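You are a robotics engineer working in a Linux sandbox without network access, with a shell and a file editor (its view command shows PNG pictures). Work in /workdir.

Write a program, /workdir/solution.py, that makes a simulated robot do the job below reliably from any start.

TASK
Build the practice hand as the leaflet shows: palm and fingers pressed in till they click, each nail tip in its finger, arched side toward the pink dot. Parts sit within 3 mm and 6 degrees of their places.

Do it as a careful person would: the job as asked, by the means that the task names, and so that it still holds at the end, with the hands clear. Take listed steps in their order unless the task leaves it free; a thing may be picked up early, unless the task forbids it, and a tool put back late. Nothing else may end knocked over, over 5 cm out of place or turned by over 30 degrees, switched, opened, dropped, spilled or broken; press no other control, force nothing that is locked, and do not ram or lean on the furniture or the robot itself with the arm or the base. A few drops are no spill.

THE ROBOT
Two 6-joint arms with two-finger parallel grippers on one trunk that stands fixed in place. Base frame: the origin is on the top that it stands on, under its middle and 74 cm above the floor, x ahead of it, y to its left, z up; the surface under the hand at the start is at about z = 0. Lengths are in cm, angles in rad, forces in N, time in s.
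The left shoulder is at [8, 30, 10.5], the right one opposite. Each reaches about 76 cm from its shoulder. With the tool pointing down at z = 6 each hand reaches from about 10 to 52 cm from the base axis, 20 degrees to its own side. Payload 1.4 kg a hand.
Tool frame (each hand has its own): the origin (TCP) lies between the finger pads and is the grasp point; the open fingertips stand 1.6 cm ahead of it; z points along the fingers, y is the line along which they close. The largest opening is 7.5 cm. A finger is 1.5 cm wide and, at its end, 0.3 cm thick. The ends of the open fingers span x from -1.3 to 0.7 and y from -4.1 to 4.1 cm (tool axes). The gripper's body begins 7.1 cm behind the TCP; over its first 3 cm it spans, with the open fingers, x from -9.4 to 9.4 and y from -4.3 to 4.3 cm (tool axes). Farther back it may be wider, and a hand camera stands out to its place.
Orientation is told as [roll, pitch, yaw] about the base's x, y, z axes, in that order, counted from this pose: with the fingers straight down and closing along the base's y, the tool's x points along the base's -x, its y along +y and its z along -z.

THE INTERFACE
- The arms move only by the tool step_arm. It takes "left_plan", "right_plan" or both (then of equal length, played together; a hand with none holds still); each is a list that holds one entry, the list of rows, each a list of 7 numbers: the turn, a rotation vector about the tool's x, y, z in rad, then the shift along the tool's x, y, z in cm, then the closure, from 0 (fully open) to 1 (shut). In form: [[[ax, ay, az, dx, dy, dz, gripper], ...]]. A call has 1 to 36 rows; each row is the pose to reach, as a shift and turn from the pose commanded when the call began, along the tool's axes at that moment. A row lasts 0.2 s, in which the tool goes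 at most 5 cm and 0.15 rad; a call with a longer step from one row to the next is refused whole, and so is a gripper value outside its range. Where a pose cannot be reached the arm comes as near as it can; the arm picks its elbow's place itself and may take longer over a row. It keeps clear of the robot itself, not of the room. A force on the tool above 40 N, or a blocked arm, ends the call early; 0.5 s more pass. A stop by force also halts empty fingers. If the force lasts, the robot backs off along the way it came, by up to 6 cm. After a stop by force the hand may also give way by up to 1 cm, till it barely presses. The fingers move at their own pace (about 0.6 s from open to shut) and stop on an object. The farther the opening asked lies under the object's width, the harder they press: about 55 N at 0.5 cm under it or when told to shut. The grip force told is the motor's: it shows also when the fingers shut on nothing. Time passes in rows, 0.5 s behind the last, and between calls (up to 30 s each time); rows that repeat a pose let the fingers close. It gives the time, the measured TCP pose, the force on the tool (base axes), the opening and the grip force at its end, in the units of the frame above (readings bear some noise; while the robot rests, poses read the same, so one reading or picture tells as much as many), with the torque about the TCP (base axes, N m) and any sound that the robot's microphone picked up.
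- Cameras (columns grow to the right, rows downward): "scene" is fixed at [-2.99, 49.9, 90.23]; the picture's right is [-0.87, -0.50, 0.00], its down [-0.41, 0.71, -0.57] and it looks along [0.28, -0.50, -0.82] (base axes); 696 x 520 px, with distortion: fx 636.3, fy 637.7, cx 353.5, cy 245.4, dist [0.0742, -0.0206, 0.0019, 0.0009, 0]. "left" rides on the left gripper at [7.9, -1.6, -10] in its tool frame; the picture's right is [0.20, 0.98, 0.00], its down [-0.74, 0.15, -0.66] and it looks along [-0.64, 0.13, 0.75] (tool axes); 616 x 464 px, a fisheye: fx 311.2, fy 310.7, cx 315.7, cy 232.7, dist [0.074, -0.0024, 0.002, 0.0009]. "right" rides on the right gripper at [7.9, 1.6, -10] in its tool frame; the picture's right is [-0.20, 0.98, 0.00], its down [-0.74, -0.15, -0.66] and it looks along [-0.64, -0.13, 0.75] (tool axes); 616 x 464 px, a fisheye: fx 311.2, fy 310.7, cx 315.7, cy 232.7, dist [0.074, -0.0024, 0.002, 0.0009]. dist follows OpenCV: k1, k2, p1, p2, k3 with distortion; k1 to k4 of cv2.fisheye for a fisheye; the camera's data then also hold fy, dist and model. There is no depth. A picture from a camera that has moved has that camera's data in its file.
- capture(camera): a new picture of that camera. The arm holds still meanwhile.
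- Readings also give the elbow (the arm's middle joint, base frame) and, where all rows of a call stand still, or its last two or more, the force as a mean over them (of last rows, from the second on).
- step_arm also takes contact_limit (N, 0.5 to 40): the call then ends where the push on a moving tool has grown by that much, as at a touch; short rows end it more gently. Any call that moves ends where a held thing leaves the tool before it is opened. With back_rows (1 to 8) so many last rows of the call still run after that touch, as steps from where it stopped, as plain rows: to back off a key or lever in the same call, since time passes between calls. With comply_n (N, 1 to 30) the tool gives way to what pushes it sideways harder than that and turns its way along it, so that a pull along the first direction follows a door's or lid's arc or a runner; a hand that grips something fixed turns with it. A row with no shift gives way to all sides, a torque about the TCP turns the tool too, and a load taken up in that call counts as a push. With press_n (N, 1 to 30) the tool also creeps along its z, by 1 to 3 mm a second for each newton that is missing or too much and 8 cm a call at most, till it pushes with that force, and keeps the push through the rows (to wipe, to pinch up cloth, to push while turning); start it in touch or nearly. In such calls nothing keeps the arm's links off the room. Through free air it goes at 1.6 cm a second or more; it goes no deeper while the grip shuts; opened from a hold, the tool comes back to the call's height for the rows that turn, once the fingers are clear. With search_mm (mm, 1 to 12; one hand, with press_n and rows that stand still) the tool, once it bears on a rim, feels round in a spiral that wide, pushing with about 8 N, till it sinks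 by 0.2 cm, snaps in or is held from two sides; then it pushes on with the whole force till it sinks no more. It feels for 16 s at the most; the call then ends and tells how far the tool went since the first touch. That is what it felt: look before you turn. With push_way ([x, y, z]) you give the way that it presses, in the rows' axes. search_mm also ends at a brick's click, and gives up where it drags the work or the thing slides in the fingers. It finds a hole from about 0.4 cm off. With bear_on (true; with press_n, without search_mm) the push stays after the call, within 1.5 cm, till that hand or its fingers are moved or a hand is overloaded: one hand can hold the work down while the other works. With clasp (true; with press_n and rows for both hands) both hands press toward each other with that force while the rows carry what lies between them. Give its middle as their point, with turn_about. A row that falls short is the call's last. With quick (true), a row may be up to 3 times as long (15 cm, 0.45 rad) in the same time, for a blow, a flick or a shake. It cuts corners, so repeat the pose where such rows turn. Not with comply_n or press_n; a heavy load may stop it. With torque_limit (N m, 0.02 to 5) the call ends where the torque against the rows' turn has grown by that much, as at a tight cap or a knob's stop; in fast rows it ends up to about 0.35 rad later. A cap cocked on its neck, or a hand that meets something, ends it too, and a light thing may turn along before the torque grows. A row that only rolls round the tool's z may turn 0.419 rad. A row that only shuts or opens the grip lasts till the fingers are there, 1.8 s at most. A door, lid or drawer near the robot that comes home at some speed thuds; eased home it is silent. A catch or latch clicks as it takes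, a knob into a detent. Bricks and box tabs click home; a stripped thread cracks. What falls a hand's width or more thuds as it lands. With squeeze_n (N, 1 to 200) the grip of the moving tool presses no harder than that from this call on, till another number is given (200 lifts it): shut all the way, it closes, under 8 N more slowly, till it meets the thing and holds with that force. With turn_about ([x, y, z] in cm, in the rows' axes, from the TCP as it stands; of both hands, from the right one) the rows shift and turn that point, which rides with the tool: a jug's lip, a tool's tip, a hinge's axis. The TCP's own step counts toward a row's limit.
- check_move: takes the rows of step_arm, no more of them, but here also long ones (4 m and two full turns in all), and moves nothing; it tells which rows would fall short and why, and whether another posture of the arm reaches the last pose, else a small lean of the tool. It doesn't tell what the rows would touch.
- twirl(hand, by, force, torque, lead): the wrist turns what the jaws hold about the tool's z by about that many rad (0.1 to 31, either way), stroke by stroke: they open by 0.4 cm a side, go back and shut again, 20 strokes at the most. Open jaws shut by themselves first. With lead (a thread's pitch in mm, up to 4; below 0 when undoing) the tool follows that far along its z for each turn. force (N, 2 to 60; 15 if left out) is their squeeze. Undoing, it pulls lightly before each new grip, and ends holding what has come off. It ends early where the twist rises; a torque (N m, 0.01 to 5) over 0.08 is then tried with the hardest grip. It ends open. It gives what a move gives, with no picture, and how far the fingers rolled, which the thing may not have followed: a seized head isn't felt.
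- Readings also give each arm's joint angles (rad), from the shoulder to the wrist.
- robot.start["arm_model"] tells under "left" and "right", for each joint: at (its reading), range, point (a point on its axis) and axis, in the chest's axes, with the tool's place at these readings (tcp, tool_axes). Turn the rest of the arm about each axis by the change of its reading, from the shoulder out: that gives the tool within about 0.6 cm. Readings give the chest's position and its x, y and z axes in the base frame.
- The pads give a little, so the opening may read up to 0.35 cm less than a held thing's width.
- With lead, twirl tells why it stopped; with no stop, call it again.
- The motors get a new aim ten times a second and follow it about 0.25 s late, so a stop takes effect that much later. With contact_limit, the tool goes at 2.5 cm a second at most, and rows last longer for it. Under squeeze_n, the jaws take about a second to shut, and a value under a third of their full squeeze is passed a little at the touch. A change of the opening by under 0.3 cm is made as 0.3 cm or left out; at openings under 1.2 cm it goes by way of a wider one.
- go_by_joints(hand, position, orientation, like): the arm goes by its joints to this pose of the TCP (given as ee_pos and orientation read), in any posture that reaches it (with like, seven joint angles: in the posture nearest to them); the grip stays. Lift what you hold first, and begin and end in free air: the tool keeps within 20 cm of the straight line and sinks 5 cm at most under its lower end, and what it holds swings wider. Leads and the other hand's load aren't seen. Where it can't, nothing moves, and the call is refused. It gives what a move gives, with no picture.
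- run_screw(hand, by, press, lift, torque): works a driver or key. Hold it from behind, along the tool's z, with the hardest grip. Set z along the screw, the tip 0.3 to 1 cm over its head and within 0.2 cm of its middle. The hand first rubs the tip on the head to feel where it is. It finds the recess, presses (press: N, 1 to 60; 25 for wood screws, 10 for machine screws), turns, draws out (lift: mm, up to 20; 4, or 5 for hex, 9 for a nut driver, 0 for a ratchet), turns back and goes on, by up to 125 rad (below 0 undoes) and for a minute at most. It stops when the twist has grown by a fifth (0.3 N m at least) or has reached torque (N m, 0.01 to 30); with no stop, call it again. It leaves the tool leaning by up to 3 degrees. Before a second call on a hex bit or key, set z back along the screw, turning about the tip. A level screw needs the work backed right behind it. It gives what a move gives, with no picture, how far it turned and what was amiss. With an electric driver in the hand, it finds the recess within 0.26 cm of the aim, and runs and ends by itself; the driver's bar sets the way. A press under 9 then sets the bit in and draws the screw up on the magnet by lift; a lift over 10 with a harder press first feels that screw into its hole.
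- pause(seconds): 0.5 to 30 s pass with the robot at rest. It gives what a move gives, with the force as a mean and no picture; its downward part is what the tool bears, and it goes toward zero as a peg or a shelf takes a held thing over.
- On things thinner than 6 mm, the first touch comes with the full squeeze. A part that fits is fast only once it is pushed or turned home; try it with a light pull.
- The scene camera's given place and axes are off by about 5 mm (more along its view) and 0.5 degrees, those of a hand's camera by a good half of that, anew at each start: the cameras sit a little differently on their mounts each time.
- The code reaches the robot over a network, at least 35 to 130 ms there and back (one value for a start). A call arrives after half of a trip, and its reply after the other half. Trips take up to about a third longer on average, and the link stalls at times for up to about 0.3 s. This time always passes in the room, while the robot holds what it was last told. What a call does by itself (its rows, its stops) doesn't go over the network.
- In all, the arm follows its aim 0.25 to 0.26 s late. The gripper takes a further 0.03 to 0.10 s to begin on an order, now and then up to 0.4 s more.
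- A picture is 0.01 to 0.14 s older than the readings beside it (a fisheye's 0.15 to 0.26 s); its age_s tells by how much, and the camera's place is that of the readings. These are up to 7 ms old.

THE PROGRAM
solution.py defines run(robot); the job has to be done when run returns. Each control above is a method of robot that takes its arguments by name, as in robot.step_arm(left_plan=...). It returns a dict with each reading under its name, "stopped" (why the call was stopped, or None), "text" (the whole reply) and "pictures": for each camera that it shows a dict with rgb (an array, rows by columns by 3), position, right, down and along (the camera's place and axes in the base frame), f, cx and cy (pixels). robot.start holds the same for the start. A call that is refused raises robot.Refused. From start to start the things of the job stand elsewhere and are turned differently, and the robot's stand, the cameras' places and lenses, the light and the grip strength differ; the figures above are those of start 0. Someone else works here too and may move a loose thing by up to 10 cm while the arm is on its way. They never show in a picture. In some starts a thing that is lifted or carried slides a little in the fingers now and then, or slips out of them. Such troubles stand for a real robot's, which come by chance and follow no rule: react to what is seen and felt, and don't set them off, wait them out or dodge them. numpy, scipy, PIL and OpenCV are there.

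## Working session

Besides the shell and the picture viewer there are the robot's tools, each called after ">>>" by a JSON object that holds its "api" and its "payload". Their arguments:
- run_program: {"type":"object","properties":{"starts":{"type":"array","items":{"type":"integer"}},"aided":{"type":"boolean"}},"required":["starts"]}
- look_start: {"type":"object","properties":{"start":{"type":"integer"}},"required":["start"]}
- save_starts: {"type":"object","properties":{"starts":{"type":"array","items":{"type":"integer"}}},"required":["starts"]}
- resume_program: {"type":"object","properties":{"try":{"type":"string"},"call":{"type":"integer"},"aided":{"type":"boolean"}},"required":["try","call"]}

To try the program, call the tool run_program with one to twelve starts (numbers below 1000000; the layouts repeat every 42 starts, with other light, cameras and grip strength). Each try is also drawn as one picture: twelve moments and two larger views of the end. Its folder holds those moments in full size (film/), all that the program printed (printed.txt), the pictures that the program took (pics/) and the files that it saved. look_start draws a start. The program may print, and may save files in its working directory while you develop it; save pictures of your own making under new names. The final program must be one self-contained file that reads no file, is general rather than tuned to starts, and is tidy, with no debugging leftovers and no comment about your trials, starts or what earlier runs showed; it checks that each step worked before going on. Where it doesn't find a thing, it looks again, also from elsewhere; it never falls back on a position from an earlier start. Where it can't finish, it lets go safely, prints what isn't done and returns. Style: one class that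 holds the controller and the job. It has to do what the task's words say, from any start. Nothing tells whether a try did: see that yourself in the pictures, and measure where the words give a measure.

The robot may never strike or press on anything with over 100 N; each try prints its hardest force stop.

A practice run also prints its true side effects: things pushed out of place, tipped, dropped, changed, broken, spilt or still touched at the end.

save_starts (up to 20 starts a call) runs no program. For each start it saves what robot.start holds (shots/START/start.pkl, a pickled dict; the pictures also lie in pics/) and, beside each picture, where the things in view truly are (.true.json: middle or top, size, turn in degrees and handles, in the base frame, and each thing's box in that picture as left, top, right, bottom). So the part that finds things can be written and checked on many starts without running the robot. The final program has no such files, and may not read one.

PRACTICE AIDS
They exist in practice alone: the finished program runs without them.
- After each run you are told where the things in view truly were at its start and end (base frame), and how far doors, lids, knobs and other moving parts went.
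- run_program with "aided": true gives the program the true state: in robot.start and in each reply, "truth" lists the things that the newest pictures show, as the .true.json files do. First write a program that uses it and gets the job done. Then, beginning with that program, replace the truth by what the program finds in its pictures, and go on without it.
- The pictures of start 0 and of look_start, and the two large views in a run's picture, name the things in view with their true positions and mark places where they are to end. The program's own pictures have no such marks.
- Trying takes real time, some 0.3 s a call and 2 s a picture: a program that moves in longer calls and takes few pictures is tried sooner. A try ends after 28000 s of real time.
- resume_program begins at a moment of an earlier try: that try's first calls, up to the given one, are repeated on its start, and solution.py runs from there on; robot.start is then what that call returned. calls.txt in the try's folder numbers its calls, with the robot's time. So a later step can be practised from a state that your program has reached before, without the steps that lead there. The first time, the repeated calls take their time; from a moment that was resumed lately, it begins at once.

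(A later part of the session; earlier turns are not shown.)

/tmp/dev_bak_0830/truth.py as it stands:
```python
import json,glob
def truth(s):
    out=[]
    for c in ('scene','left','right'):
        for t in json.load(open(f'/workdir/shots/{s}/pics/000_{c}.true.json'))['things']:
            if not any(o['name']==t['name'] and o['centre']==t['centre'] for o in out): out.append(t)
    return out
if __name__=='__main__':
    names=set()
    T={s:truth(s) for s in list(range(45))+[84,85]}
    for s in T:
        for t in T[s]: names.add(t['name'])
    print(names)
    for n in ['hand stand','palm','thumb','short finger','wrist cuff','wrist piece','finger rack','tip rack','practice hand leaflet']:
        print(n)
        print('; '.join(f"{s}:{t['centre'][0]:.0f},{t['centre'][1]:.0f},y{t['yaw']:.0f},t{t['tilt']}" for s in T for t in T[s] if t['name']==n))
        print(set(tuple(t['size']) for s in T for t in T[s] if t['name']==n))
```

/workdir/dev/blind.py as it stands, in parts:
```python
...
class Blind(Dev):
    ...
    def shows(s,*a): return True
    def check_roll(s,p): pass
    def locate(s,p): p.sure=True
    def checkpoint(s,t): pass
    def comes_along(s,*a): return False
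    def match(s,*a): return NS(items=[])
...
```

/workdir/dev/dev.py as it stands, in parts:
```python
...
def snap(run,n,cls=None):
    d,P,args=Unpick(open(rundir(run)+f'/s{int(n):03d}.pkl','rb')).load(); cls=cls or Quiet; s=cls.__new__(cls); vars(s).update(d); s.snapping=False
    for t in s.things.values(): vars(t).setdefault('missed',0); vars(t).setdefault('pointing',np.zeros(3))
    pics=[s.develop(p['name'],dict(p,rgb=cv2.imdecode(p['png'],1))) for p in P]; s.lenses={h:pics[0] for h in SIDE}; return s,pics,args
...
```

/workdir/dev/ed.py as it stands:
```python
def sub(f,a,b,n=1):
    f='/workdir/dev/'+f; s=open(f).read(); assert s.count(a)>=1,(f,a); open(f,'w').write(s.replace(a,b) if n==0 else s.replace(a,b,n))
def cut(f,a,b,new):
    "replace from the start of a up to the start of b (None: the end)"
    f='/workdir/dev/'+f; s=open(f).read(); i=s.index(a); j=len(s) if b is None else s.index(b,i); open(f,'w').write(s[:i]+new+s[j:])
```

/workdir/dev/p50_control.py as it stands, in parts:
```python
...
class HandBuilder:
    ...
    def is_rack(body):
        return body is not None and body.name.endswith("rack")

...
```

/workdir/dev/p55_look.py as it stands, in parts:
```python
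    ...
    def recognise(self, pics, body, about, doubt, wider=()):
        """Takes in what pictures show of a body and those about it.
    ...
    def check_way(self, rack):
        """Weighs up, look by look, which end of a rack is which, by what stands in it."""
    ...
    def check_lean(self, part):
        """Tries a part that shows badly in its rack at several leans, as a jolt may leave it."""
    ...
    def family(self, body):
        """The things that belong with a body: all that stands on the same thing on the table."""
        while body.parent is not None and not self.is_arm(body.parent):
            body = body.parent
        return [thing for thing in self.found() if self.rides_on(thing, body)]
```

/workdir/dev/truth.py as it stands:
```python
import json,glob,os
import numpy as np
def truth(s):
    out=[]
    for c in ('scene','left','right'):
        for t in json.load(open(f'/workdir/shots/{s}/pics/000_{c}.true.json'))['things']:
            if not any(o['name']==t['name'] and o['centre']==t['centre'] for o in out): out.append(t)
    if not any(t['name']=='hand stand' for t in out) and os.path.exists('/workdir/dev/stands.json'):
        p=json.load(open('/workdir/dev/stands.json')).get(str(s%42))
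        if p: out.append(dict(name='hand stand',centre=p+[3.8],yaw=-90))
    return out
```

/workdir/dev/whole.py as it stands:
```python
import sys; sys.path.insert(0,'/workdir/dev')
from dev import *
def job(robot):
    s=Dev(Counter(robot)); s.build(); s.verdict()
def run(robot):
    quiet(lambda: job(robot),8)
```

```bash
cd /workdir/dev; cat p70_hands.py
```

```text
    # ------------------------------------------------------------ taking and handing over

    def close_in(self, arm, part, hold):
        """Brings the jaws to a hold on a part, by sight."""
        def tool(back=0.0):
            return self.where(part) @ hold.T @ shift(0, 0, -back)

        subject = part.parent if self.is_rack(part.parent) else part
        eyes = [arm, part.parent] if self.is_arm(part.parent) else [arm]
        self.ready_jaws(arm, hold.opening)
        self.travel(arm, self.joints_for(arm, tool(4)), [self.joints_for(arm, tool())])
        subject.sure = self.study(eyes, subject, self.family(part), SLIGHT)
        if subject.sure and subject is not part:
            self.check_way(subject)
            self.check_lean(part)
        if not (subject.sure and self.shows(part)):
            subject.sure = False
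            raise Trouble(f"the {part.name} isn't where it was")
        self.check_roll(subject)
        if self.room(arm, self.joints_for(arm, tool()), [part]) < -0.25:
            raise Trouble(f"no room for the jaws at the {part.name}")
        flip, trim = pose(rx(np.pi)), np.zeros(3)
        run = self.run_up(arm, tool(2.2) @ flip, flip, oval(1, 1, 0, count=600))
        for start, back, near, strokes in ((3.2, 2.2, 0.4, 3), (2.2, 0, 0.2, 4)):
            for _ in range(strokes):
                if not self.peck(arm, np.array([tool(start), tool(back)]) @ shift(*trim), run):
                    self.shunned.append((arm, tool()))
                self.settle()
                miss = app(inv(tool(back)), self.where(arm)[:3, 3])
                print('   close_in miss', back, miss * 10)  # DEV
                if hold.flat and not back:
                    miss[2] -= np.clip(miss[2], -0.3, 0)
                blocked = not back and miss[2] < -0.5
                trim -= 0.75 * miss * [1, 1, not blocked]
                if norm(miss) < near and abs(miss @ tool()[2, :3]) < 0.7 * near or norm(miss) > 3 or blocked and norm(miss[:2]) < 0.3:
                    break
            if norm(miss) > 1.75 * near:
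                for thing in [subject] + self.racks_near(self.where(part)):
                    thing.sure = False
                self.glide(arm, tool(4))
                raise Trouble(f"the jaws don't get to the {part.name}")

    def grasp(self, arm, part, hold):
        T = inv(self.where(arm)) @ self.where(part)
        arm.closure = 1.0
        for squeeze, rows in ((5, 7), (hold.squeeze, 3)):
            self.play({arm.name: [arm.aim] * rows}, squeeze_n=squeeze)
        print('   grasp width', arm.opening, hold.width)  # DEV
        if not max(hold.width - 0.7, EMPTY) < arm.opening < hold.width + 0.4:
            (part.parent or part).sure = False
            self.release(arm, hold.opening)
            raise Trouble(f"the jaws didn't close on the {part.name}")
        self.put(part, arm, shift(0, -app(T, hold.point)[1], 0) @ T, IN_SEAT)
        self.loosen(part, self.in_hand(part))
        arm.held, arm.hold = part, hold

    def release(self, arm, opening):
        """Opens the jaws and draws them back."""
        arm.held = arm.hold = None
        self.set_jaws(arm, opening)
        self.glide(arm, self.where(arm) @ shift(0, 0, -4))

    @staticmethod
    def in_hand(part, slide=1, pivot=1, twisted=1):
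        """How far a held part may have slid, pivoted and twisted between the pads."""
        into = adjoint(inv(part.T) @ shift(0.05, 0, 0.85))
        return into @ np.diag(np.square([0.15 * slide, 0.08, 0.15 * slide, 0.045 * twisted, 0.09 * pivot, 0.045 * twisted])) @ into.T

    def check_held(self, eyes, part, about=()):
        """Sees how a part sits in the jaws, where it may have slid; a nail shows well only to the other hand."""
        alone = bool(part.kind.tamps) and len(eyes) == 1
        if alone and part.parent.hold.width < 0.5:
            return
        wider = [self.in_hand(part, 2, 4, 1), self.in_hand(part, 3, 2, 4)] * (1 if alone else 14)
        if not self.study(eyes, part, about, self.in_hand(part), wider):
            if alone:
                return
            part.unseen += 1
            self.things["stand"].sure &= not about
            raise Trouble(f"the {part.name} doesn't show in the jaws")
        part.unseen = 0
        self.check_roll(part)

    def comes_along(self, arm, rack):
        """Lifts the held part a little, and tells whether it has jammed in its rack, which then rises with it."""
        family = self.family(rack)
        self.study([arm], rack, family, SLIGHT)
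        start, slot = self.where(arm), (inv(rack.T) @ self.where(arm.held))[:3, 3] * [1, 1, 0]
        self.glide(arm, shift(0, 0, 0.65) @ start, pace=0.1)
        self.settle()
        pics, memory, merits, into = [self.capture(arm.name)], self.memory(), [], adjoint(shift(*slot))
        for rise in (0, (self.where(arm) - start)[2, 3]):
            self.reframe(rack, shift(0, 0, rise))
            self.loosen(rack, into @ np.diag(np.square([0.1, 0.1, 0.01, 0.05 * rise, 0.1 * rise, 0.015])) @ into.T)
            fit = self.match(pics, family)
            merits.append(sum(item.count * item.score for item in fit.items) - 0.5 * fit.strain)
            self.seen(pics, fit, rack, 'j%.2f' % rise)  # DEV
            self.recall(memory)
        print('   jam', np.round(merits))  # DEV
        return merits[1] > merits[0] + 10

    def pick(self, arm, part, hold):
        place, source = SEATS[part.name], part.parent
        rise = 0.4 + (place.depth if source is self.things[place.base] else PEG)
        part.missed += 1
        self.close_in(arm, part, hold)
        self.grasp(arm, part, hold)
        start = self.where(arm)
        if self.is_rack(source) and self.comes_along(arm, source):
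            self.glide(arm, start, pace=0.1)
            self.put(part, source, RACKED[part.name][1], IN_SEAT)
            source.sure = False
            self.release(arm, hold.opening)
            raise Trouble(f"the {part.name} jams in its rack")
        part.clicked, part.pushed, part.unseen, part.missed = False, 0, 0, 0
        self.glide(arm, shift(0, 0, rise) @ start, pace=0.1)
        self.glide(arm, shift(0, 0, 2) @ self.where(arm))
        self.check_held([arm], part)

    def present_hold(self, arm):
        return SimpleNamespace(**dict(vars(arm.hold), T=inv(arm.held.T)))

    def hand_over(self, giver, plan):
        part, taker = giver.held, self.other(giver)
        self.travel(giver, self.joints_for(giver, plan.place @ plan.given.T))
        self.check_held([giver], part)
        self.close_in(taker, part, plan.taken)
        giver.held = None  # it is no loss if the taker's jaws twist the part out of the giver's
        try:
            self.grasp(taker, part, plan.taken)
        finally:
            giver.held = part if part.parent is giver else None
        self.release(giver, plan.given.opening)
        self.check_held([taker, giver], part)

    def lay_down(self, arm):
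        """Sets the held part down on a free spot of the table."""
        part, hold = arm.held, self.present_hold(arm)
        for slant in (0.0, 0.3, 1.2):
            rest = self.resting_place(arm, part, hold, slant)
            if rest is not None:
                break
        else:
            raise Trouble(f"no way to set the {part.name} down")
        self.travel(arm, self.joints_for(arm, shift(0, 0, 4) @ rest @ hold.T))
        self.glide(arm, shift(0, 0, -0.3) @ rest @ hold.T, pace=0.12)
        self.settle()
        rest[:2, 3] = self.where(part)[:2, 3]
        self.lay_found(part, rest, 0.4, 0.05)
        part.sure = False
        if slant or part.unseen:
            self.lose(part)
        self.release(arm, hold.opening)

    def shove(self, part):
        """Pushes a part that can't be taken as it lies."""
        plan, part.missed = part.parent is None and self.plan_shove(part), 0
        if not plan:
            part.sure = False
            raise Trouble(f"no way to take the {part.name}", 3)
        print('shove', plan.arm.name, '%.1f' % plan.cost, plan.stroke, fmt(twist(inv(self.where(part)) @ plan.after)))  # DEV
        self.close_in(plan.arm, part, plan.hold)
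        start = shift(0, 0, -0.3 * plan.hold.flat) @ self.where(plan.arm)
        end = shift(*plan.stroke) @ start
        self.lay_found(part, plan.after, 1.0, 0.2)
        part.sure = False
        self.glide(plan.arm, start, end, pace=0.12)
        self.glide(plan.arm, shift(*-unit(plan.stroke)) @ end, shift(*(4 * Z - unit(plan.stroke))) @ end)
        self.ready_jaws(plan.arm, FULL_OPENING)

    # ------------------------------------------------------------ seating

    def run_up(self, arm, top, held, aside):
        """A joint motion to lead into a stroke down the z of `top`, so that no joint sticks or turns back in it."""
        ends = self.joints_for(arm, top @ np.array([np.eye(4), shift(0, 0, -1)]) @ held)
        offsets = self.rng.uniform(-1, 1, (600, 6)) * [0.25, 0.25, 0.5, 0.04, 0.04, 0.06]
        offsets[:, :3] += 0.55 * aside + 1.3 * Z
        runs, slope = ends[0] - self.joints_for(arm, top @ nudge(offsets) @ held), ends[1] - ends[0]
        along = np.where(abs(slope) > 0.003, runs * np.sign(slope), abs(runs))
        merit = np.minimum(along / [0.012, 0.02, 0.02, 0.02, 0.02, 0.02], 1).sum(1)
        merit += 100 * np.minimum(margin(ends[0] - runs) - 0.02, 0) + 8 * np.minimum(self.room(arm, ends[0] - runs) - 0.4, 0)
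        return runs[merit.argmax()]

    def peck(self, arm, tools, run):
        """One smooth stroke through two tool poses, after drawing back by the run-up."""
        lag = np.where(run < 0, *self.lags(arm, arm.q))
        top, bottom = self.joints_for(arm, tools, lag)
        back = np.linspace(arm.q, top, 3)[1:].tolist() + np.linspace(top, top - run, 4)[1:].tolist()
        stroke = np.linspace(top, bottom, max(5, int(3.5 * norm(tools[1, :3, 3] - tools[0, :3, 3]))))[1:]
        rows = np.vstack([back, top - run, np.linspace(top - run, top, 7)[1:], stroke, bottom])
        return self.play({arm.name: np.vstack([self.led(arm, rows[:6]), rows[6:] + lag])})

    def offset(self, part):
        return twist(inv(self.seat_pose(part)) @ self.where(part))

    def is_in(self, part):
        offset = self.offset(part)
        return offset[2] < SEATS[part.name].depth - 0.3 and norm(offset[:2]) < 0.33

    def is_askew(self, part):
        """Whether a part stands in its seat in a way that pressing doesn't mend."""
        return norm(self.offset(part)[3:]) > 0.5

    def wriggle(self, arm, part):
        """Bears lightly on a part that has caught the rim of its seat, and turns it to and fro till it slips in."""
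        start = self.where(part)
        give = self.pushing(arm, arm.q, start[:3, 3], -3 * Z)
        for before, after in ((0, 1), (1, -1), (-1, 2)):
            tools = start @ pose(rz(0.05 * np.linspace(before, after, 5)[1:])) @ inv(part.T)
            self.play({arm.name: self.led(arm, self.joints_for(arm, tools)) + give})
            print('   wriggle', after, fmt(self.offset(part) - SEATS[part.name].depth * np.eye(6)[2]))  # DEV
            if self.is_in(part) or norm(self.offset(part)[:2]) > 0.3:
                break

    def square_up(self, arm, part):
        """Turns a part that stands in its seat to the middle of its play."""
        turned = pose(rz(-np.clip(self.offset(part)[5], -0.05, 0.05) * np.linspace(0.25, 1, 4)))
        self.follow({arm.name: self.joints_for(arm, self.where(part) @ turned @ inv(part.T))}, 0.12, learn=False)
        print('   square', fmt(self.offset(part)))  # DEV

    def enter(self, arm, part, eyes):
        """Pecks at a seat till the part is in its mouth, correcting by sight after each stroke."""
        place, trim, aloft = SEATS[part.name], np.zeros(6), True
        about = self.family(self.things[place.base])
        mouth = shift(0, 0, place.depth)
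        run = self.run_up(arm, self.seat_pose(part) @ mouth, inv(part.T), self.free_side(part))
        for attempt in range(10):
            heights, back = ((0.8, 0.4), -2 * place.lean) if aloft else ((0.25, -0.65), place.lean)
            around = 0.05 * np.sqrt(max(attempt - 3, 0)) * (rz(2.4 * attempt) @ X)
            frames = self.seat_pose(part) @ mouth @ pose(None, np.outer(heights, Z) + back * Y + around)
            if self.room(arm, self.joints_for(arm, frames[1] @ inv(part.T)), [part], None, NOBODY) < -0.15:
                break
            self.peck(arm, frames @ nudge(trim) @ inv(part.T), run)
            self.settle()
            miss = twist(inv(frames[1]) @ self.where(part))
            self.recognise([self.capture(eye.name) for eye in eyes], part, about, self.in_hand(part))
            offset = self.offset(part) - twist(mouth)
            print('   peck', attempt, 'miss', fmt(miss), 'off', fmt(offset))  # DEV
            if not aloft and not self.is_in(part) and offset[2] < -0.06 and norm(offset[:2]) < 0.15:
                self.wriggle(arm, part)
            if self.is_in(part):
                return
            sunk = place.depth - self.offset(part)[2]
            if sunk > 0.2:  # beside its seat
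                self.glide(arm, shift(0, 0, sunk + 0.3) @ self.where(arm))
            if offset[2] > (1.6 if aloft else 0.6) or norm(trim[:3]) > 2.5 or (aloft and attempt == 3):
                break
            trim -= 0.7 * miss * (1 if aloft else np.array([1, 1, 0, 0, 0, 0.5]))
            aloft &= norm(miss[:3]) > 0.5
        self.glide(arm, shift(0, 0, 2.5) @ self.where(arm))
        self.things["stand"].sure &= place.base != "stand"
        raise Trouble(f"the {part.name} doesn't go into its place")

    def press(self, arm, tool, point, forces):
        """Bears down on a point in ever harder pulses, till a click is heard or the tool slides past its due pose."""
        q, self.sounds = self.joints_for(arm, tool), []
        give, most = self.pushing(arm, q, point, -Z), LONGEST_LEAD / self.compliance(arm, q, point)
        for force in np.unique(np.minimum(forces, most)):
            pulse = np.r_[np.arange(2, force - 2, 3.5), force, force - 1, force, np.arange(force - 3, 2, -4.5), 2, 2]
            whole = self.play({arm.name: q + pulse[:, None] * give})
            print('   press %.0f' % force, 'c %.2f' % (24 / most), (self.where(arm) - tool)[:3, 3] * 10, self.sounds)  # DEV
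            if "snap" in self.sounds or not whole or (tool - self.where(arm))[2, 3] > 0.45:
                break

    def clicked(self):
        return [sound for sound in self.sounds if sound != "thud"][-1:] == ["snap"]

    def insert(self, arm):
        part, other = arm.held, self.other(arm)
        place = SEATS[part.name]
        base = self.things[place.base]
        turned = part.kind.turns[self.place_costs(arm, part, [self.present_hold(arm)]).argmin()]
        self.reframe(part, inv(turned))

        def tool(height, aside=0.0, yaw=0.0):
            return self.seat_pose(part) @ pose(rz(yaw), height * Z + aside * self.free_side(part)) @ inv(part.T)

        way = self.joints_for(arm, np.array([tool(place.depth + 2.3, 1.5), tool(place.depth), tool(0), tool(0) @ shift(0, 0, -4)]))
        self.travel(arm, way[0], way)
        mouth = self.seat_pose(part) @ shift(0, 0, place.depth)
        points = app(mouth, np.stack(grid([-0.6, 0.6], [-0.5], [0.1, 0.8, 1.5]), -1))
        own = unit((tool(place.depth) @ self.cameras[arm.name].T)[:3, 3] - mouth[:3, 3])
        for reach in ((11, 20), (20, 28)):
            if self.watch(other, points, reach, (0.15, 0.9), [part], self.arm_balls(arm, way),
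                          lambda ways: norm(np.cross(ways, own)) - 0.5 * ways @ mouth[:3, 1]):
                break
        eyes, about = [arm, other], self.family(base)
        self.check_held(eyes, part, about)
        if not self.shows(base):
            self.things["stand"].sure = False
            raise Trouble(f"the {base.name} isn't where it was")
        self.glide(arm, tool(place.depth + 1.5, 0.5))
        self.sounds, part.maybe_seated = [], True
        self.enter(arm, part, eyes)
        for attempt in range(3):
            height, yaw = self.offset(part)[[2, 5]]
            ease = 0.2 * (attempt > 0 and height < place.depth - 0.8)
            self.follow({arm.name: self.line(arm, tool(height + ease, 0, yaw), tool(-0.3, 0, yaw))}, 0.12, learn=False)
            self.study(eyes, part, about, self.in_hand(part))
            print('   down', fmt(self.offset(part)))  # DEV
            if self.offset(part)[2] < 0.4:
                break
        height = self.offset(part)[2]
        if not self.is_in(part) or (part.kind.tamps and height > 0.4):
            self.glide(arm, shift(0, 0, place.depth + 2 - height) @ self.where(arm))
            raise Trouble(f"the {part.name} doesn't slide into its place")
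        if abs(self.offset(part)[5]) > 0.017 and not self.clicked() and not part.kind.tamps:
            self.square_up(arm, part)
        if place.clicks and not self.clicked():
            self.press(arm, shift(0, 0, -height) @ self.where(arm), self.seat_pose(part)[:3, 3], GRIP_FORCES)
        self.put(part, base, place.T, UNSEATED)
        self.release(arm, arm.hold.opening)
        self.settle()
        self.judge([self.capture(eye.name) for eye in eyes], part, height)

    def judge(self, pics, part, highest):
        """Sees whether a part is in its seat, how high it stands there, and whether it is home."""
        place, heights = SEATS[part.name], np.arange(0, max(highest, 0) + 0.25, 0.35)
        base, merits = self.things[place.base], []
        for height in heights:
            self.put(part, base, place.T @ shift(0, 0, height), UNSEATED)
            merits.append(self.quality(self.match(pics, self.family(part)), part) if len(heights) > 1 else 1)
        self.put(part, base, place.T @ shift(0, 0, heights[np.argmax(merits)]), UNSEATED)
        if not self.recognise(pics, part, self.family(part), UNSEATED):
            self.lose(part)
            raise Trouble(f"the {part.name} doesn't show in its place")
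        offset = self.offset(part)
        print('   released', fmt(offset), self.sounds)  # DEV
        part.sure, part.clicked = True, self.clicked() or (part.clicked and "pop" not in self.sounds)
        part.home = part.clicked if place.clicks else offset[2] < 0.15
        part.home &= norm(offset[:3]) < 0.3 and norm(offset[3:5]) < 0.1 and (part.clicked or not self.is_askew(part))
        part.home &= not part.kind.tamps or (part.pushed > 0 and offset[3] < 0.026)
        if not part.home or part.kind.tamps:
            part.may_have_rolled |= part.kind.rolls and part.pushed > 0  # the wrong way round, a finger doesn't click
            self.check_roll(part)
        if part.home:
            self.put(part, base, place.T, IN_SEAT)

    def inspect_seat(self, part):
        """Takes a fresh look at a part's seat, with a free hand."""
        place, seat = SEATS[part.name], self.seat_pose(part)
        family = self.family(self.things[place.base])
        pic = self.look_at(app(seat, part.kind.balls[:, :3]), (14, 24), (0.1, 0.6), family,
                           lambda ways: 1.5 * (place.lean > 0) * abs(ways @ seat[:3, 0]) - ways @ seat[:3, 1])
        if pic is None:
            raise Trouble(f"no view of the {part.name}'s place")
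        self.judge([pic], part, place.depth)

    def tamp(self, arm, part, push):
        """Eases a nail back against its bed, which stands it upright and square."""
        face, held, trim = self.seat_pose(part) @ push.face, shift(0, 0, -HOVER) @ inv(push.face) @ push.T, np.zeros(3)
        run = self.run_up(arm, face @ shift(0, 0, HOVER), held, np.zeros(3))
        for gap in (0.3, -0.15, -0.15):
            self.peck(arm, face @ pose(None, np.outer((gap + HOVER, gap), Z) + trim) @ held, run)
            self.settle()
            miss = (inv(face) @ self.where(arm) @ inv(held))[:3, 3] - gap * Z
            print('   tamp', gap, miss * 10)  # DEV
            if gap < 0 and miss[2] < 0.15:
                break
            trim -= 0.7 * miss
        self.glide(arm, face @ shift(0, 0, 0.3) @ held, pace=0.03)

    def push_home(self, part):
        """Presses with shut jaws on the top of a part that stands in its seat, or on the front of a nail that is down."""
        place, height = SEATS[part.name], self.offset(part)[2]
        pushes = part.kind.tamps if part.kind.tamps and height < 0.15 else part.kind.pushes
        costs = {hand: self.push_costs(arm, part, pushes) for hand, arm in self.arms.items()}
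        arm = self.arms[min(costs, key=lambda hand: costs[hand].min())]
        if not np.isfinite(costs[arm.name].min()):
            part.pushed, part.sure = part.pushed + 1, False
            raise Trouble(f"no way to press on the {part.name}")
        push = pushes[costs[arm.name].argmin()]
        print('   push', arm.name, '%.1f' % costs[arm.name].min(), push.T[:3, 2], push.T[:3, 0])  # DEV
        self.close_in(arm, part, push)
        part.pushed, part.sure, face = part.pushed + 1, False, self.where(part) @ push.face
        if pushes is part.kind.tamps:
            self.tamp(arm, part, push)
        else:
            tool = shift(0, 0, -HOVER - height) @ self.where(part) @ push.T
            self.follow({arm.name: self.line(arm, tool)}, 0.1, learn=False)
            self.press(arm, tool, face[:3, 3], TOP_FORCES if place.clicks else (4,))
        clear = shift(*1.5 * face[:3, 2]) @ self.where(arm)
        self.glide(arm, clear, clear @ shift(0, 0, -3))
        self.inspect_seat(part)
```

```bash
cd /workdir/dev; python - <<'E'
from ed import *
sub('blind.py',"    def check_roll(s,p): pass\n","    def check_roll(s,p): pass\n    def check_way(s,p): pass\n    def check_lean(s,p): pass\n")
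E
(timeout 500 python blind.py 0 5 26 > /tmp/b1.txt 2>&1 &) ; timeout 500 python blind.py 29 31 22 > /tmp/b2.txt 2>&1; sleep 5; cat /tmp/b1.txt /tmp/b2.txt
```

```text
0 cu:l0.9,noeye wr:l0.5,noeye pa:H,r0.5 in:l0.4 mi:r1.7 ri:r1.6 th:H,l0.5 sh:H,r1.5 re:l2.0,tl0.6 pu:r1.3,tl0.6 ye:r1.3,tl0.6 te:r1.2,tl0.6 bl:r1.1,tl0.6 1326/58
5 cu:r0.9,noeye wr:r0.5 pa:S,H,r1.4 in:r0.4 mi:r1.4 ri:H,H,r1.7 th:H,l0.5 sh:H,H,r1.7 re:l1.3,tr0.6 pu:rE1.2,tr0.6 ye:l1.1,tr0.6 te:rE2.0,tr0.6 bl:rE2.6,tr0.6 1478/80
26 cu:l0.9,noeye wr:l0.5,noeye pa:H,r0.4 in:l0.8 mi:r1.4 ri:r1.4 th:H,H,H,r2.3 sh:H,l3.1 re:l1.1,tl0.6 pu:l2.2,tl0.6 ye:r1.2,tl0.6 te:lE2.8,tl0.6 bl:lE2.8,tl0.6 1416/67
29 cu:l1.0,noeye wr:l0.5,noeye pa:H,r0.4 in:l0.4 mi:r1.4 ri:r1.4 th:H,l0.5 sh:H,l3.1 re:l1.2,tl0.6 pu:l2.2,tl0.6 ye:r1.2,tl0.6 te:r1.2,tl0.6 bl:lE2.8,tl0.6 1318/66
31 cu:l0.9,noeye wr:l0.6,noeye pa:H,r0.4 in:l0.4 mi:r1.4 ri:r1.4 th:H,H,l0.5 sh:H,r1.1 re:l1.1,tl0.6 pu:r1.2,tl0.6 ye:r1.2,tl0.6 te:r1.2,tl0.6 bl:r1.1,tl0.6 1360/63
22 cu:r0.9,noeye wr:l1.9 pa:H,r0.6 in:r0.4 mi:r1.1 ri:r1.0 th:H,l0.5 sh:H,H,r1.2 re:l1.1,tl0.6 pu:l1.1,tl0.7 ye:r1.1,tl0.8 te:lE2.2,tr0.7 bl:rE2.9,noeye,tr0.7 1390/85
```

```bash
cd /workdir/dev; cat p50_control.py
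```

```text
# ---------------------------------------------------------------- the robot and its job

# What an arm's readings leave out, joint by joint: a fixed offset, give under torque, slack and a
# rest that changes with posture; then the shift and turn of its base. Means and deviations.
ARM_ERROR = np.array([[0] * 6, [1, 1, 0.5, 3, 5, 1], [-2.2, 0, 0, -0.2, 0, -1], [0] * 6, [0] * 6]) / 1000
ARM_DOUBT = np.array([[20, 25, 30, 35, 35, 35], [0.5, 0.5, 0.5, 1.5, 2, 1], [0.8] * 6, [1.5, 1.5, 1.5, 3, 3, 3],
                      [800, 800, 800, 15, 15, 15]]) / 1000
FRICTION_LAG = np.array([[5, 5, 5, 7, 7, 10], [0, 1.7, 1.9, 7, 7, 0]]) / 1000  # rad unloaded, and per N m
PICTURE_DOUBT = np.array([0.012] * 3 + [0.002] * 3)
EMPTY = 0.07  # jaws that shut further hold nothing
HANDOVER_COST, TRIES, CLEAR_MARGIN = 2.5, 24, 10
HALF_TURN, END_FOR_END = pose(rz(np.pi)), pose(ry(np.pi), (0, 0, 3.52))
NAIL_TURNS = [np.eye(4), HALF_TURN, END_FOR_END, END_FOR_END @ HALF_TURN]
GRIP_FORCES, TOP_FORCES, LONGEST_LEAD = (10, 15, 19, 23, 27), (15, 20, 24, 28, 32, 36), 24.0
UNSEATED = np.diag(np.square([0.05, 0.05, 0.2, 0.05, 0.05, 0.05]))
LEANS = np.array([shift(0, 0, 0.9) @ pose(rx(lean), rx(lean) @ Z * (min(abs(lean), 0.6) - 0.9))
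                  for lean in np.linspace(-0.9, 0.9, 13)])  # of a nail in its rack
SLIGHT = np.diag(np.square([0.1, 0.1, 0.02, 0.01, 0.01, 0.02]))


class Trouble(Exception):
    """A step went wrong, and is to be tried again; its weight is the number of tries that it uses up."""

    def __init__(self, text, weight=1):
        super().__init__(text)
        self.weight = weight


class HandBuilder:
    """Drives both arms, keeps an estimate of where everything is, and builds the practice hand."""

    def __init__(self, robot):
        self.robot, self.rng = robot, np.random.default_rng(0)
        self.spread = np.zeros((0, 0))  # covariance of all that is estimated
        self.arms, self.things, self.cameras = {}, {}, {}
        for hand in SIDE:
            arm = SimpleNamespace(name=hand, error=ARM_ERROR.copy(), slot=self.new_slot(ARM_DOUBT.ravel()),
                                  q=None, aim=None, closure=0.0, opening=FULL_OPENING, held=None, hold=None,
                                  synced=False, friction=np.outer([-1, 1], np.ones(6)), lead=np.zeros(6))
            self.arms[hand] = arm
            self.cameras[hand] = self.new_body(hand, None, arm, nominal_mount(hand), [0.25] * 3 + [0.004] * 3)
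        for name, shape in KINDS.items():
            self.things[name] = self.new_body(name, shape)
        for name, (rack, T) in RACKED.items():
            self.put(self.things[name], self.things[rack], T, IN_SEAT)
        self.unseen = [LOW_THINGS, LEAFLET_ZONE, *CORNER_WALLS]  # what may stand in the way, for all that is known
        self.shunned = []  # hands and tool poses at which something went wrong
        self.sounds, self.fit = [], None
        self.lenses = robot.start["pictures"]
        self.gains = {name: np.ones(3) for name in self.cameras}
        self.read(robot.start)

    # ------------------------------------------------------------ the estimate

    def new_slot(self, doubt):
        size = len(self.spread)
        self.spread = np.pad(self.spread, (0, len(doubt)))
        self.spread[size:, size:] = np.diag(np.square(doubt))
        return slice(size, size + len(doubt))

    def new_body(self, name, kind, parent=None, T=None, doubt=(0,) * 6):
        """Something with a pose T on its parent (a body, an arm or the table); None while it isn't found."""
        return SimpleNamespace(name=name, kind=kind, parent=parent, T=T, slot=self.new_slot(doubt),
                               last=OPEN_TABLE, merit=0.0, ways=None, pointing=np.zeros(3), sure=False, may_have_rolled=False, fell=False,
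                               maybe_seated=False, clicked=False, pushed=0, unseen=0, missed=0, home=False)

    def put(self, body, parent, T, doubt):
        """Sets a body anew; its doubt is six deviations or a covariance, in its own frame."""
        body.parent, body.T = parent, T
        self.spread[body.slot] = self.spread[:, body.slot] = 0
        self.loosen(body, doubt)

    def loosen(self, body, doubt):
        self.spread[body.slot, body.slot] += doubt if np.ndim(doubt) == 2 else np.diag(np.square(doubt))

    def reframe(self, body, T):
        """Takes a body to lie at T from where it was thought to lie, as surely as before."""
        into = adjoint(inv(T))
        body.T, self.spread = body.T @ T, self.spread.copy()
        self.spread[body.slot] = into @ self.spread[body.slot]
        self.spread[:, body.slot] = self.spread[:, body.slot] @ into.T

    def lay(self, body, T, far, turned, rolled=0.01, tilted=0.004):
        """Sets a body on the table, unsure by `far` along it, `turned` about the upright, `rolled` about its own z."""
        into = np.kron(np.eye(2), T[:3, :3].T)
        doubt = into @ np.diag(np.square([far, far, 4 * tilted, tilted, tilted, turned])) @ into.T
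        doubt[5, 5] += rolled ** 2
        self.put(body, None, T, doubt)

    def lose(self, thing):
        """Gives up a thing's place; one that fell just over its rack may have dropped back into it."""
        thing.last, held = self.where(thing)[:3, 3], self.is_arm(thing.parent)
        thing.parent, thing.T, thing.sure, thing.home, thing.fell = None, None, False, False, True
        for rack in self.racks_near(shift(*thing.last)):
            name, T = RACKED.get(thing.name, (None, np.eye(4)))
            rack.sure = False
            if held and rack.name == name and norm((self.where(rack) @ T)[:3, 3] - thing.last) < 4:
                self.put(thing, rack, T, IN_SEAT)

    def racks_near(self, T):
        return [rack for rack in self.found()
                if self.is_rack(rack) and distance(placed(rack.kind.prisms, self.where(rack))[0], T[:3, 3] * [1, 1, 0]) < 7]

    def is_arm(self, body):
        return any(body is arm for arm in self.arms.values())

    @staticmethod
    def is_rack(body):
        return body is not None and body.name.endswith("rack")

    def other(self, arm):
        return self.arms[OTHER[arm.name]]

    @staticmethod
    def error_terms(arm, q, lag):
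        ones = np.ones_like(q)
        return np.stack([ones, weight_torque(arm.name, q) - STIFFNESS * lag, ones * np.tanh(lag / 0.004), ones], -2)

    def true_joints(self, arm, q, lag=0.0):
        return q + (self.error_terms(arm, q, lag) * arm.error[:4]).sum(-2)

    @staticmethod
    def base_error(arm):
        base = shift(*shoulder(arm.name))
        return base @ nudge(arm.error[4]) @ inv(base)

    def tool_pose(self, arm, q, lag=0.0):
        return self.base_error(arm) @ fk(arm.name, self.true_joints(arm, q, lag))

    def joints_for(self, arm, T, lag=0.0):
        """The joint readings at which the tool truly stands at T."""
        q = ik(arm.name, inv(self.base_error(arm)) @ T)
        return q - (self.error_terms(arm, q - arm.error[0], lag) * arm.error[:4]).sum(-2)

    def where(self, body):
        if body is None:
            return np.eye(4)
        if self.is_arm(body):
            return self.tool_pose(body, body.q, body.aim - body.q)
        return self.where(body.parent) @ body.T

    def sway(self, body):
        """How a body moves in the base frame with each estimated number."""
        if body is None:
            return np.zeros((6, len(self.spread)))
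        if self.is_arm(body):
            rates, lag = self.sway(None), body.aim - body.q
            joints = jacobian(body.name, self.true_joints(body, body.q, lag), np.zeros(3))
            rates[:, body.slot] = np.hstack([joints * term for term in self.error_terms(body, body.q, lag)]
                                            + [adjoint(shift(*shoulder(body.name)))])
            return rates
        rates = self.sway(body.parent)
        rates[:, body.slot] += adjoint(self.where(body))
        return rates

    def relative_sway(self, body, reference):
        return adjoint(inv(self.where(body))) @ (self.sway(body) - self.sway(reference))

    def correct(self, change):
        for arm in self.arms.values():
            arm.error = arm.error + change[arm.slot].reshape(5, 6)
        for body in [*self.cameras.values(), *self.things.values()]:
            if body.T is not None:
                body.T = body.T @ nudge(change[body.slot])

    def memory(self):
        return (self.spread.copy(), [(arm, arm.error) for arm in self.arms.values()],
                [(body, body.T) for body in [*self.cameras.values(), *self.things.values()]])

    def recall(self, memory):
        self.spread = memory[0].copy()
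        for arm, error in memory[1]:
            arm.error = error
        for body, T in memory[2]:
            body.T = T

    def found(self):
        return [thing for thing in self.things.values() if self.is_found(thing)]

    def is_found(self, body):
        return body is None or self.is_arm(body) or (body.T is not None and self.is_found(body.parent))

    # ------------------------------------------------------------ seeing

    def capture(self, name):
        return self.develop(name, self.robot.capture(camera=name)["pictures"][name])

    def develop(self, name, pic):
        soft = cv2.GaussianBlur(pic["rgb"].astype(np.float32), (0, 0), 0.6) * self.gains[name].astype(np.float32)
        return dict(pic, name=name, soft=soft, grain=grain(soft))

    def stage(self, pic):
        """Lists in a picture all that is expected in it, in the camera's frame."""
        into = inv(self.where(self.cameras[pic["name"]]))
        shapes = [(arm, gripper_mesh(arm.opening)) for arm in self.arms.values()]
        shapes += [(thing, thing.kind.mesh) for thing in self.found()]
        pic["items"] = [SimpleNamespace(body=body, mesh=mesh, T=into @ self.where(body), pic=pic)
                        for body, mesh in shapes]
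        balls = [self.arm_balls(arm, arm.q)[JAW_BALLS:] for arm in self.arms.values() if arm.name != pic["name"]]
        pic["balls"] = carried(into, np.vstack(balls + [filled(ROBOT_BODY[:2])]))
        return pic["items"]

    def match(self, pics, bodies, moved_by=None):
        """Fits bodies to pictures that were taken as the robot now stands; the estimate stays as it is."""
        items = [item for pic in pics for item in self.stage(pic) if any(item.body is body for body in bodies)
                 and in_picture(pic, project(pic, app(item.T, item.mesh.corners[::3]))).any()]
        fit = SimpleNamespace(pics=pics, items=items, change=np.zeros(len(self.spread)), gained=0.0, strain=0.0)
        if items:
            A = np.vstack([self.relative_sway(item.body, self.cameras[item.pic["name"]]) for item in items])
            shared = self.spread @ A.T
            spread = A @ shared + np.diag(np.tile(PICTURE_DOUBT ** 2, len(items)))
            expected = np.zeros(len(A)) if moved_by is None else -A @ moved_by
            motions, weight = fit_items(items, expected, spread)
            pull = np.linalg.solve(spread, motions - expected)
            fit.change, fit.strain = shared @ pull - (0 if moved_by is None else moved_by), pull @ (motions - expected)
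            fit.gained = shared @ np.linalg.solve(np.eye(len(A)) + weight @ spread, weight) @ shared.T
        return fit

    def accept(self, fit):
        self.correct(fit.change)
        self.fit, self.spread = fit, self.spread - fit.gained
        self.spread = (self.spread + self.spread.T) / 2

    # ------------------------------------------------------------ free space

    def arm_balls(self, arm, q, openings=None):
        gripper = gripper_balls(arm.name, *(openings or [arm.opening]))
        q, base = self.true_joints(arm, q), self.base_error(arm)
        links = link_balls(arm.name, q)
        links[..., :3] = links[..., :3] @ base[:3, :3].T + base[:3, 3]
        return np.concatenate([carried(base @ fk(arm.name, q), gripper), links], -2)

    def rides_on(self, body, carrier):
        return body is carrier or (body is not None and not self.is_arm(body) and self.rides_on(body.parent, carrier))

    def obstacles(self, arm, ignore=()):
        things = [t for t in self.found() if not self.rides_on(t, arm) and not any(t is i for i in ignore)]
        return FIXTURES + self.unseen + [s for thing in things for s in placed(thing.kind.prisms, self.where(thing))]

    def room(self, arm, q, ignore=(), openings=None, partner=None):
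        """The gap that postures leave to the table, the things and the robot itself, both truly and as it reads."""
        other = self.other(arm)
        jaws, body, links = np.split(self.arm_balls(arm, q, openings), [-LINK_BALLS - BODY_BALLS, -LINK_BALLS], -2)
        if arm.held is not None and not any(arm.held is i for i in ignore):
            jaws = np.concatenate([carried(self.tool_pose(arm, q) @ arm.held.T, arm.held.kind.balls), jaws], -2)
        balls = np.concatenate([jaws, np.concatenate([body, links[..., 4:, :]], -2) + [0, 0, 0, 0.7]], -2)
        beside = link_balls(other.name, other.q)[:LINK_BALLS if partner is None else 2]
        beside[:2, 3] += 1.8
        partner = self.arm_balls(other, other.q) if partner is None else partner
        read = carried(fk(arm.name, q), np.vstack([jaw_balls(max(openings or [arm.opening]))[::5], gripper_balls(arm.name)]))
        return np.min([gap_to_table(balls), gap_to_prisms(balls, self.obstacles(arm, ignore), 3.0), gap_to_balls(balls, partner, 3.0),
                       gap_to_own_arm(np.concatenate([jaws[..., ::5, :], body], -2), links),
                       gap_to_own_arm(read, link_balls(arm.name, q)), gap_to_prisms(read, KEEP_OUT, 3.0),
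                       gap_to_balls(read, beside, 3.0)], 0)

    # ------------------------------------------------------------ moving

    def read(self, reply):
        self.reply = reply
        self.sounds += re.findall("snap|pop|thud", str(reply.get("heard")))
        for hand, arm in self.arms.items():
            R = Rotation.from_euler("xyz", reply[hand + "_orientation"]).as_matrix() @ DOWN
            q, arm.opening = ik(hand, pose(R, reply[hand + "_ee_pos"])), reply[hand + "_grip_width"]
            if arm.q is not None:
                keep, rest = np.exp(-max(norm(q - arm.q) - 0.004, 0) / 0.8), np.arange(18, 24) + arm.slot.start
                arm.error[3] *= keep
                self.spread[rest] *= keep
                self.spread[:, rest] *= keep
                self.spread[rest, rest] += (1 - keep ** 2) * ARM_DOUBT[3] ** 2
            arm.q = q
            if not arm.synced:
                arm.aim, arm.lead = q, np.zeros(6)
        return reply

    def sync(self, arm):
        """Gives the arm its present pose as its aim, so that later rows count from a known pose."""
        T = fk(arm.name, arm.q)
        try:
            reply = self.robot.go_by_joints(hand=arm.name, position=T[:3, 3].tolist(),
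                                            orientation=Rotation.from_matrix(T[:3, :3] @ DOWN).as_euler("xyz").tolist())
        except self.robot.Refused:
            return
        arm.aim, arm.synced = arm.q, not reply["stopped"]
        self.other(arm).synced &= arm.synced
        self.read(reply)

    def play(self, aims, **options):
        """Sends rows of joint aims, by hand; tells whether all of them were played."""
        for hand in aims:
            if not self.arms[hand].synced:
                self.sync(self.arms[hand])
        aims = {hand: self.short_rows(self.arms[hand], rows) for hand, rows in aims.items()}
        count = max(len(rows) for rows in aims.values())
        for first in range(0, count, 36):
            plans = {}
            for hand, rows in aims.items():
                arm = self.arms[hand]
                rows = rows[np.minimum(np.arange(first, min(first + 36, count)), len(rows) - 1)]
                steps = twist(inv(fk(hand, arm.aim)) @ fk(hand, rows))
                plans[hand + "_plan"] = [np.c_[steps[:, 3:], steps[:, :3], np.full(len(rows), arm.closure)].tolist()]
                arm.aim = rows[-1]
            try:
                reply = self.robot.step_arm(**plans, **options)
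            except self.robot.Refused as refusal:
                for hand in aims:
                    self.arms[hand].synced = False
                raise Trouble(f"a move was refused: {refusal}")
            whole = not reply["stopped"] and not any(re.search("out of reach|leant on", key) and hand in key
                                                     for key in reply for hand in aims)
            for hand, arm in self.arms.items():  # a stop resets the aims of both hands
                arm.synced &= whole if hand in aims else not reply["stopped"]
            self.read(reply)
            self.check_holds()
            if not whole:
                return False
        return True

    def check_holds(self):
        stopped = str(self.reply["stopped"])
        for arm in self.arms.values():
            part = arm.held
            if part is not None and (arm.opening < EMPTY or ("left the tool" in stopped and f"({arm.name} " in stopped)):
                arm.held = arm.hold = None
                if part.parent is arm:
                    self.lose(part)
                    raise Trouble(f"the {part.name} slipped out of the {arm.name} hand")

    @staticmethod
    def short_rows(arm, rows):
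        """Splits the rows that would step too far."""
        rows = np.vstack([arm.aim, np.clip(rows, LOW, HIGH)])
        T = fk(arm.name, rows)
        steps = twist(inv(T[:-1]) @ T[1:])
        sizes = np.maximum(norm(steps[:, :3]) / 4.9, norm(steps[:, 3:]) / 0.147)
        parts = np.where(sizes < 1, 1, np.ceil(1.3 * sizes)).astype(int)
        return np.vstack([np.linspace(a, b, n + 1)[1:] for a, b, n in zip(rows, rows[1:], parts)])

    @staticmethod
    def paced(arm, way, pace):
        """Rows along a way through joint space, easing in and out; at pace 1 they are nearly the longest allowed."""
        way = np.vstack([way[:1]] + [between(a, b, 0.02) for a, b in zip(way, way[1:])])
        T = fk(arm.name, way)
        steps = twist(inv(T[:-1]) @ T[1:])
        costs = np.max([norm(steps[:, :3]) / 4.2, norm(steps[:, 3:]) / 0.125, abs(np.diff(way, axis=0)).max(1) / 0.16], 0)
        marks = np.r_[0, np.cumsum(costs + 1e-9)]
        count = int(np.ceil(marks[-1] / pace)) + 2
        speeds = np.minimum(np.minimum(np.arange(1, count + 1), np.arange(count, 0, -1)) * 0.5, 1)
        speeds[[0, -1]] = 0.35
        at = np.cumsum(speeds) / speeds.sum() * marks[-1]
        return np.stack([np.interp(at, marks, joint) for joint in way.T], -1)

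    @staticmethod
    def lags(arm, q):
        """How far friction holds each joint back on its way down and on its way up."""
        return arm.friction * (FRICTION_LAG[0] + FRICTION_LAG[1] * abs(weight_torque(arm.name, q)))

    def led(self, arm, rows):
        """Aims that run ahead of the wanted joint angles by what friction holds each joint back."""
        aims, last = [], arm.q
        arm.lead = np.clip(arm.aim - arm.q, *self.lags(arm, arm.q))
        for q in rows:
            arm.lead = np.clip(arm.lead + 6 * (q - last), *self.lags(arm, q))
            aims.append(q + arm.lead)
            last = q
        return aims

    def follow(self, ways, pace=1.0, hold=2, learn=True):
        """Takes arms from where they are along ways through joint space; if hindered, they back off."""
        aims, moving, tracks = {}, {}, {}
        for hand, way in ways.items():
            arm = self.arms[hand]
            if not arm.synced:
                self.sync(arm)
            way = np.vstack([arm.q, way])
            moving[hand], tracks[hand] = way[-1] - way[-2], self.paced(arm, way, pace)
            rows = self.led(arm, tracks[hand])
            aims[hand] = rows + rows[-1:] * hold
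        whole = self.play(aims)
        for hand in () if whole else ways:
            reached = norm(tracks[hand] - self.arms[hand].q).argmin()
            self.play({hand: tracks[hand][reached::-1][:int(5 / pace)]})
        for hand in ways if whole and learn else ():
            arm = self.arms[hand]
            seen = np.clip(abs(arm.friction) * (arm.aim - arm.q) / self.lags(arm, arm.q), 0.3, 2)
            for friction, share, sign in zip(arm.friction, seen, (-1, 1)):
                friction += 0.2 * (sign * share - friction) * (sign * moving[hand] > 0.03)
        return whole

    def rest_postures(self, arm):
        s = SIDE[arm.name]
        return np.array([[yaw * s, q2, q3, q4, 0, 0] for yaw in (0.5, 0, -0.5)
                         for q2, q3, q4 in ((-0.5, 1.6, 1.0), (0.0, 1.1, 1.2))])

    def route(self, arm, goal):
        ends = self.tool_pose(arm, np.array([arm.q, goal]))
        exits = self.joints_for(arm, np.vstack([shift(0, 0, up) @ ends @ shift(0, 0, -back)
                                                for up, back in ((0, 4), (0, 8), (4, 0), (8, 0), (5, 5))]))
        vias = np.vstack([exits[margin(exits) > 0.05], self.rest_postures(arm)])
        return find_route(arm.q, goal, lambda q: self.room(arm, q), vias, self.rng)

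    def retire(self, arm):
        """Takes an arm to its rest; tells whether it got there."""
        rest = self.rest_postures(arm)[0]
        if abs(arm.q - rest).max() < 0.05:
            return True
        way = self.route(arm, rest)
        return way is not None and self.follow({arm.name: way}, hold=0, learn=False)

    def park(self, arm):
        other = self.other(arm)
        if not (self.retire(arm) or other.held is None and self.retire(other) and self.retire(arm)):
            raise Trouble(f"the {arm.name} arm can't go to its rest")

    def travel(self, arm, goal, onward=()):
        """Takes an arm to a posture; the other makes way if it stands near that or the onward postures."""
        other = self.other(arm)
        if margin(goal) < -0.01 or self.room(arm, goal, partner=NOBODY) < -0.1:
            raise Trouble(f"no room for the {arm.name} arm")
        balls = self.arm_balls(arm, np.vstack([goal, *onward]))
        if other.held is None and gap_to_balls(balls, self.arm_balls(other, other.q)).min() < 2.5:
            self.park(other)
        way = self.route(arm, goal)
        if way is None and other.held is None:
            self.park(other)
            way = self.route(arm, goal)
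        if way is None:
            raise Trouble(f"no free way for the {arm.name} arm")
        if not self.follow({arm.name: way}):
            self.shunned.append((arm, self.tool_pose(arm, goal)))
            raise Trouble(f"the {arm.name} arm was stopped: {self.reply['stopped']}")

    def line(self, arm, *corners):
        """Joint angles that take the tool straight from pose to pose, beginning where it is."""
        poses = [self.where(arm)]
        for corner in corners:
            start, step = poses[-1], twist(inv(poses[-1]) @ corner)
            count = 1 + int(norm(step[:3]) / 0.5 + norm(step[3:]) / 0.05)
            poses += list(start @ nudge(np.linspace(0, 1, count + 1)[1:, None] * step))
        return np.clip(self.joints_for(arm, np.array(poses[1:])), LOW, HIGH)

    def glide(self, arm, *corners, pace=0.2):
        if not self.follow({arm.name: self.line(arm, *corners)}, pace, learn=False):
            raise Trouble(f"the {arm.name} arm didn't get all the way")

    def ready_jaws(self, arm, opening):
        """Opens or shuts empty jaws where they meet nothing."""
        if abs(opening - arm.opening) > 0.2:
            if self.room(arm, arm.q, openings=list(np.linspace(arm.opening, opening, 4))) < 0.8:
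                self.park(arm)
            self.set_jaws(arm, opening)

    def set_jaws(self, arm, opening):
        arm.closure = float(np.clip(1 - opening / FULL_OPENING, 0, 1))
        self.play({arm.name: [arm.aim] * 2})
```

```bash
cd /workdir/dev; cat > t_way.py <<'E'
from dev import *
run=sys.argv[1]
for n in sys.argv[2:]:
    try: s,pics,args=snap(run,n)
    except FileNotFoundError: print(n,'none'); continue
    body=args[0]
    if not hasattr(body,'name') or len(args)!=4: print(n,'search'); continue
    t0=time.time()
    ok=s.recognise(pics,*args); print(n,body.name,ok,'q%.2f'%s.last[0],s.last[1],'%.1fs'%(time.time()-t0))
    if ok and s.is_rack(body):
        try:
            s.check_way(body)
            for p in s.family(body)[:]:
                if p is not body: s.check_lean(p)
        except Trouble as e: print('  T',e)
        print('   %.1fs'%(time.time()-t0))
E
python t_way.py 049_start236 56 57 58; python t_way.py 049_start239 192 193 194 195 196 197 198 199; python t_way.py 049_start232 70 71 72
```

```text
56 palm True q0.74 0 0.2s
57 palm True q0.74 0 0.3s
58 finger rack True q0.80 8 1.4s
   way 241 362
  T the finger rack is the other way round
   1.7s
192 purple nail True q0.78 0 0.3s
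193 tip rack True q0.77 8 0.9s
   way 23 23
   lean 0.09 0.67
   lean 0.00 0.68
   lean 0.00 0.76
   2.3s
194 yellow nail False q0.41 26 2.5s
195 tip rack True q0.81 8 0.9s
   way 162 130
   lean 0.08 0.73
   lean 0.00 0.71
   lean 0.00 0.76
   2.0s
196 yellow nail True q0.74 13 1.2s
197 tip rack True q0.66 8a 1.0s
   way 109 47
   lean 0.09 0.74
   lean 0.00 0.70
   2.2s
198 tip rack True q0.83 0 0.1s
   way 208 165
   lean 0.26 0.76
   lean 0.00 0.73
   lean 0.00 0.75
   1.1s
199 yellow nail True q0.77 1 0.1s
70 palm True q0.74 0 0.2s
71 finger rack False q0.50 8a 1.3s
72 index finger False q0.10 26 3.2s
```

```bash
cd /workdir; cp dev/whole.py solution.py; mkdir -p dev/old050; cp dev/p[0-9][0-9]_*.py dev/old050/; df -h . | tail -1; du -sh runs
```

```text
/dev/vda        252G   28G   54G  35% /
27G	runs
```

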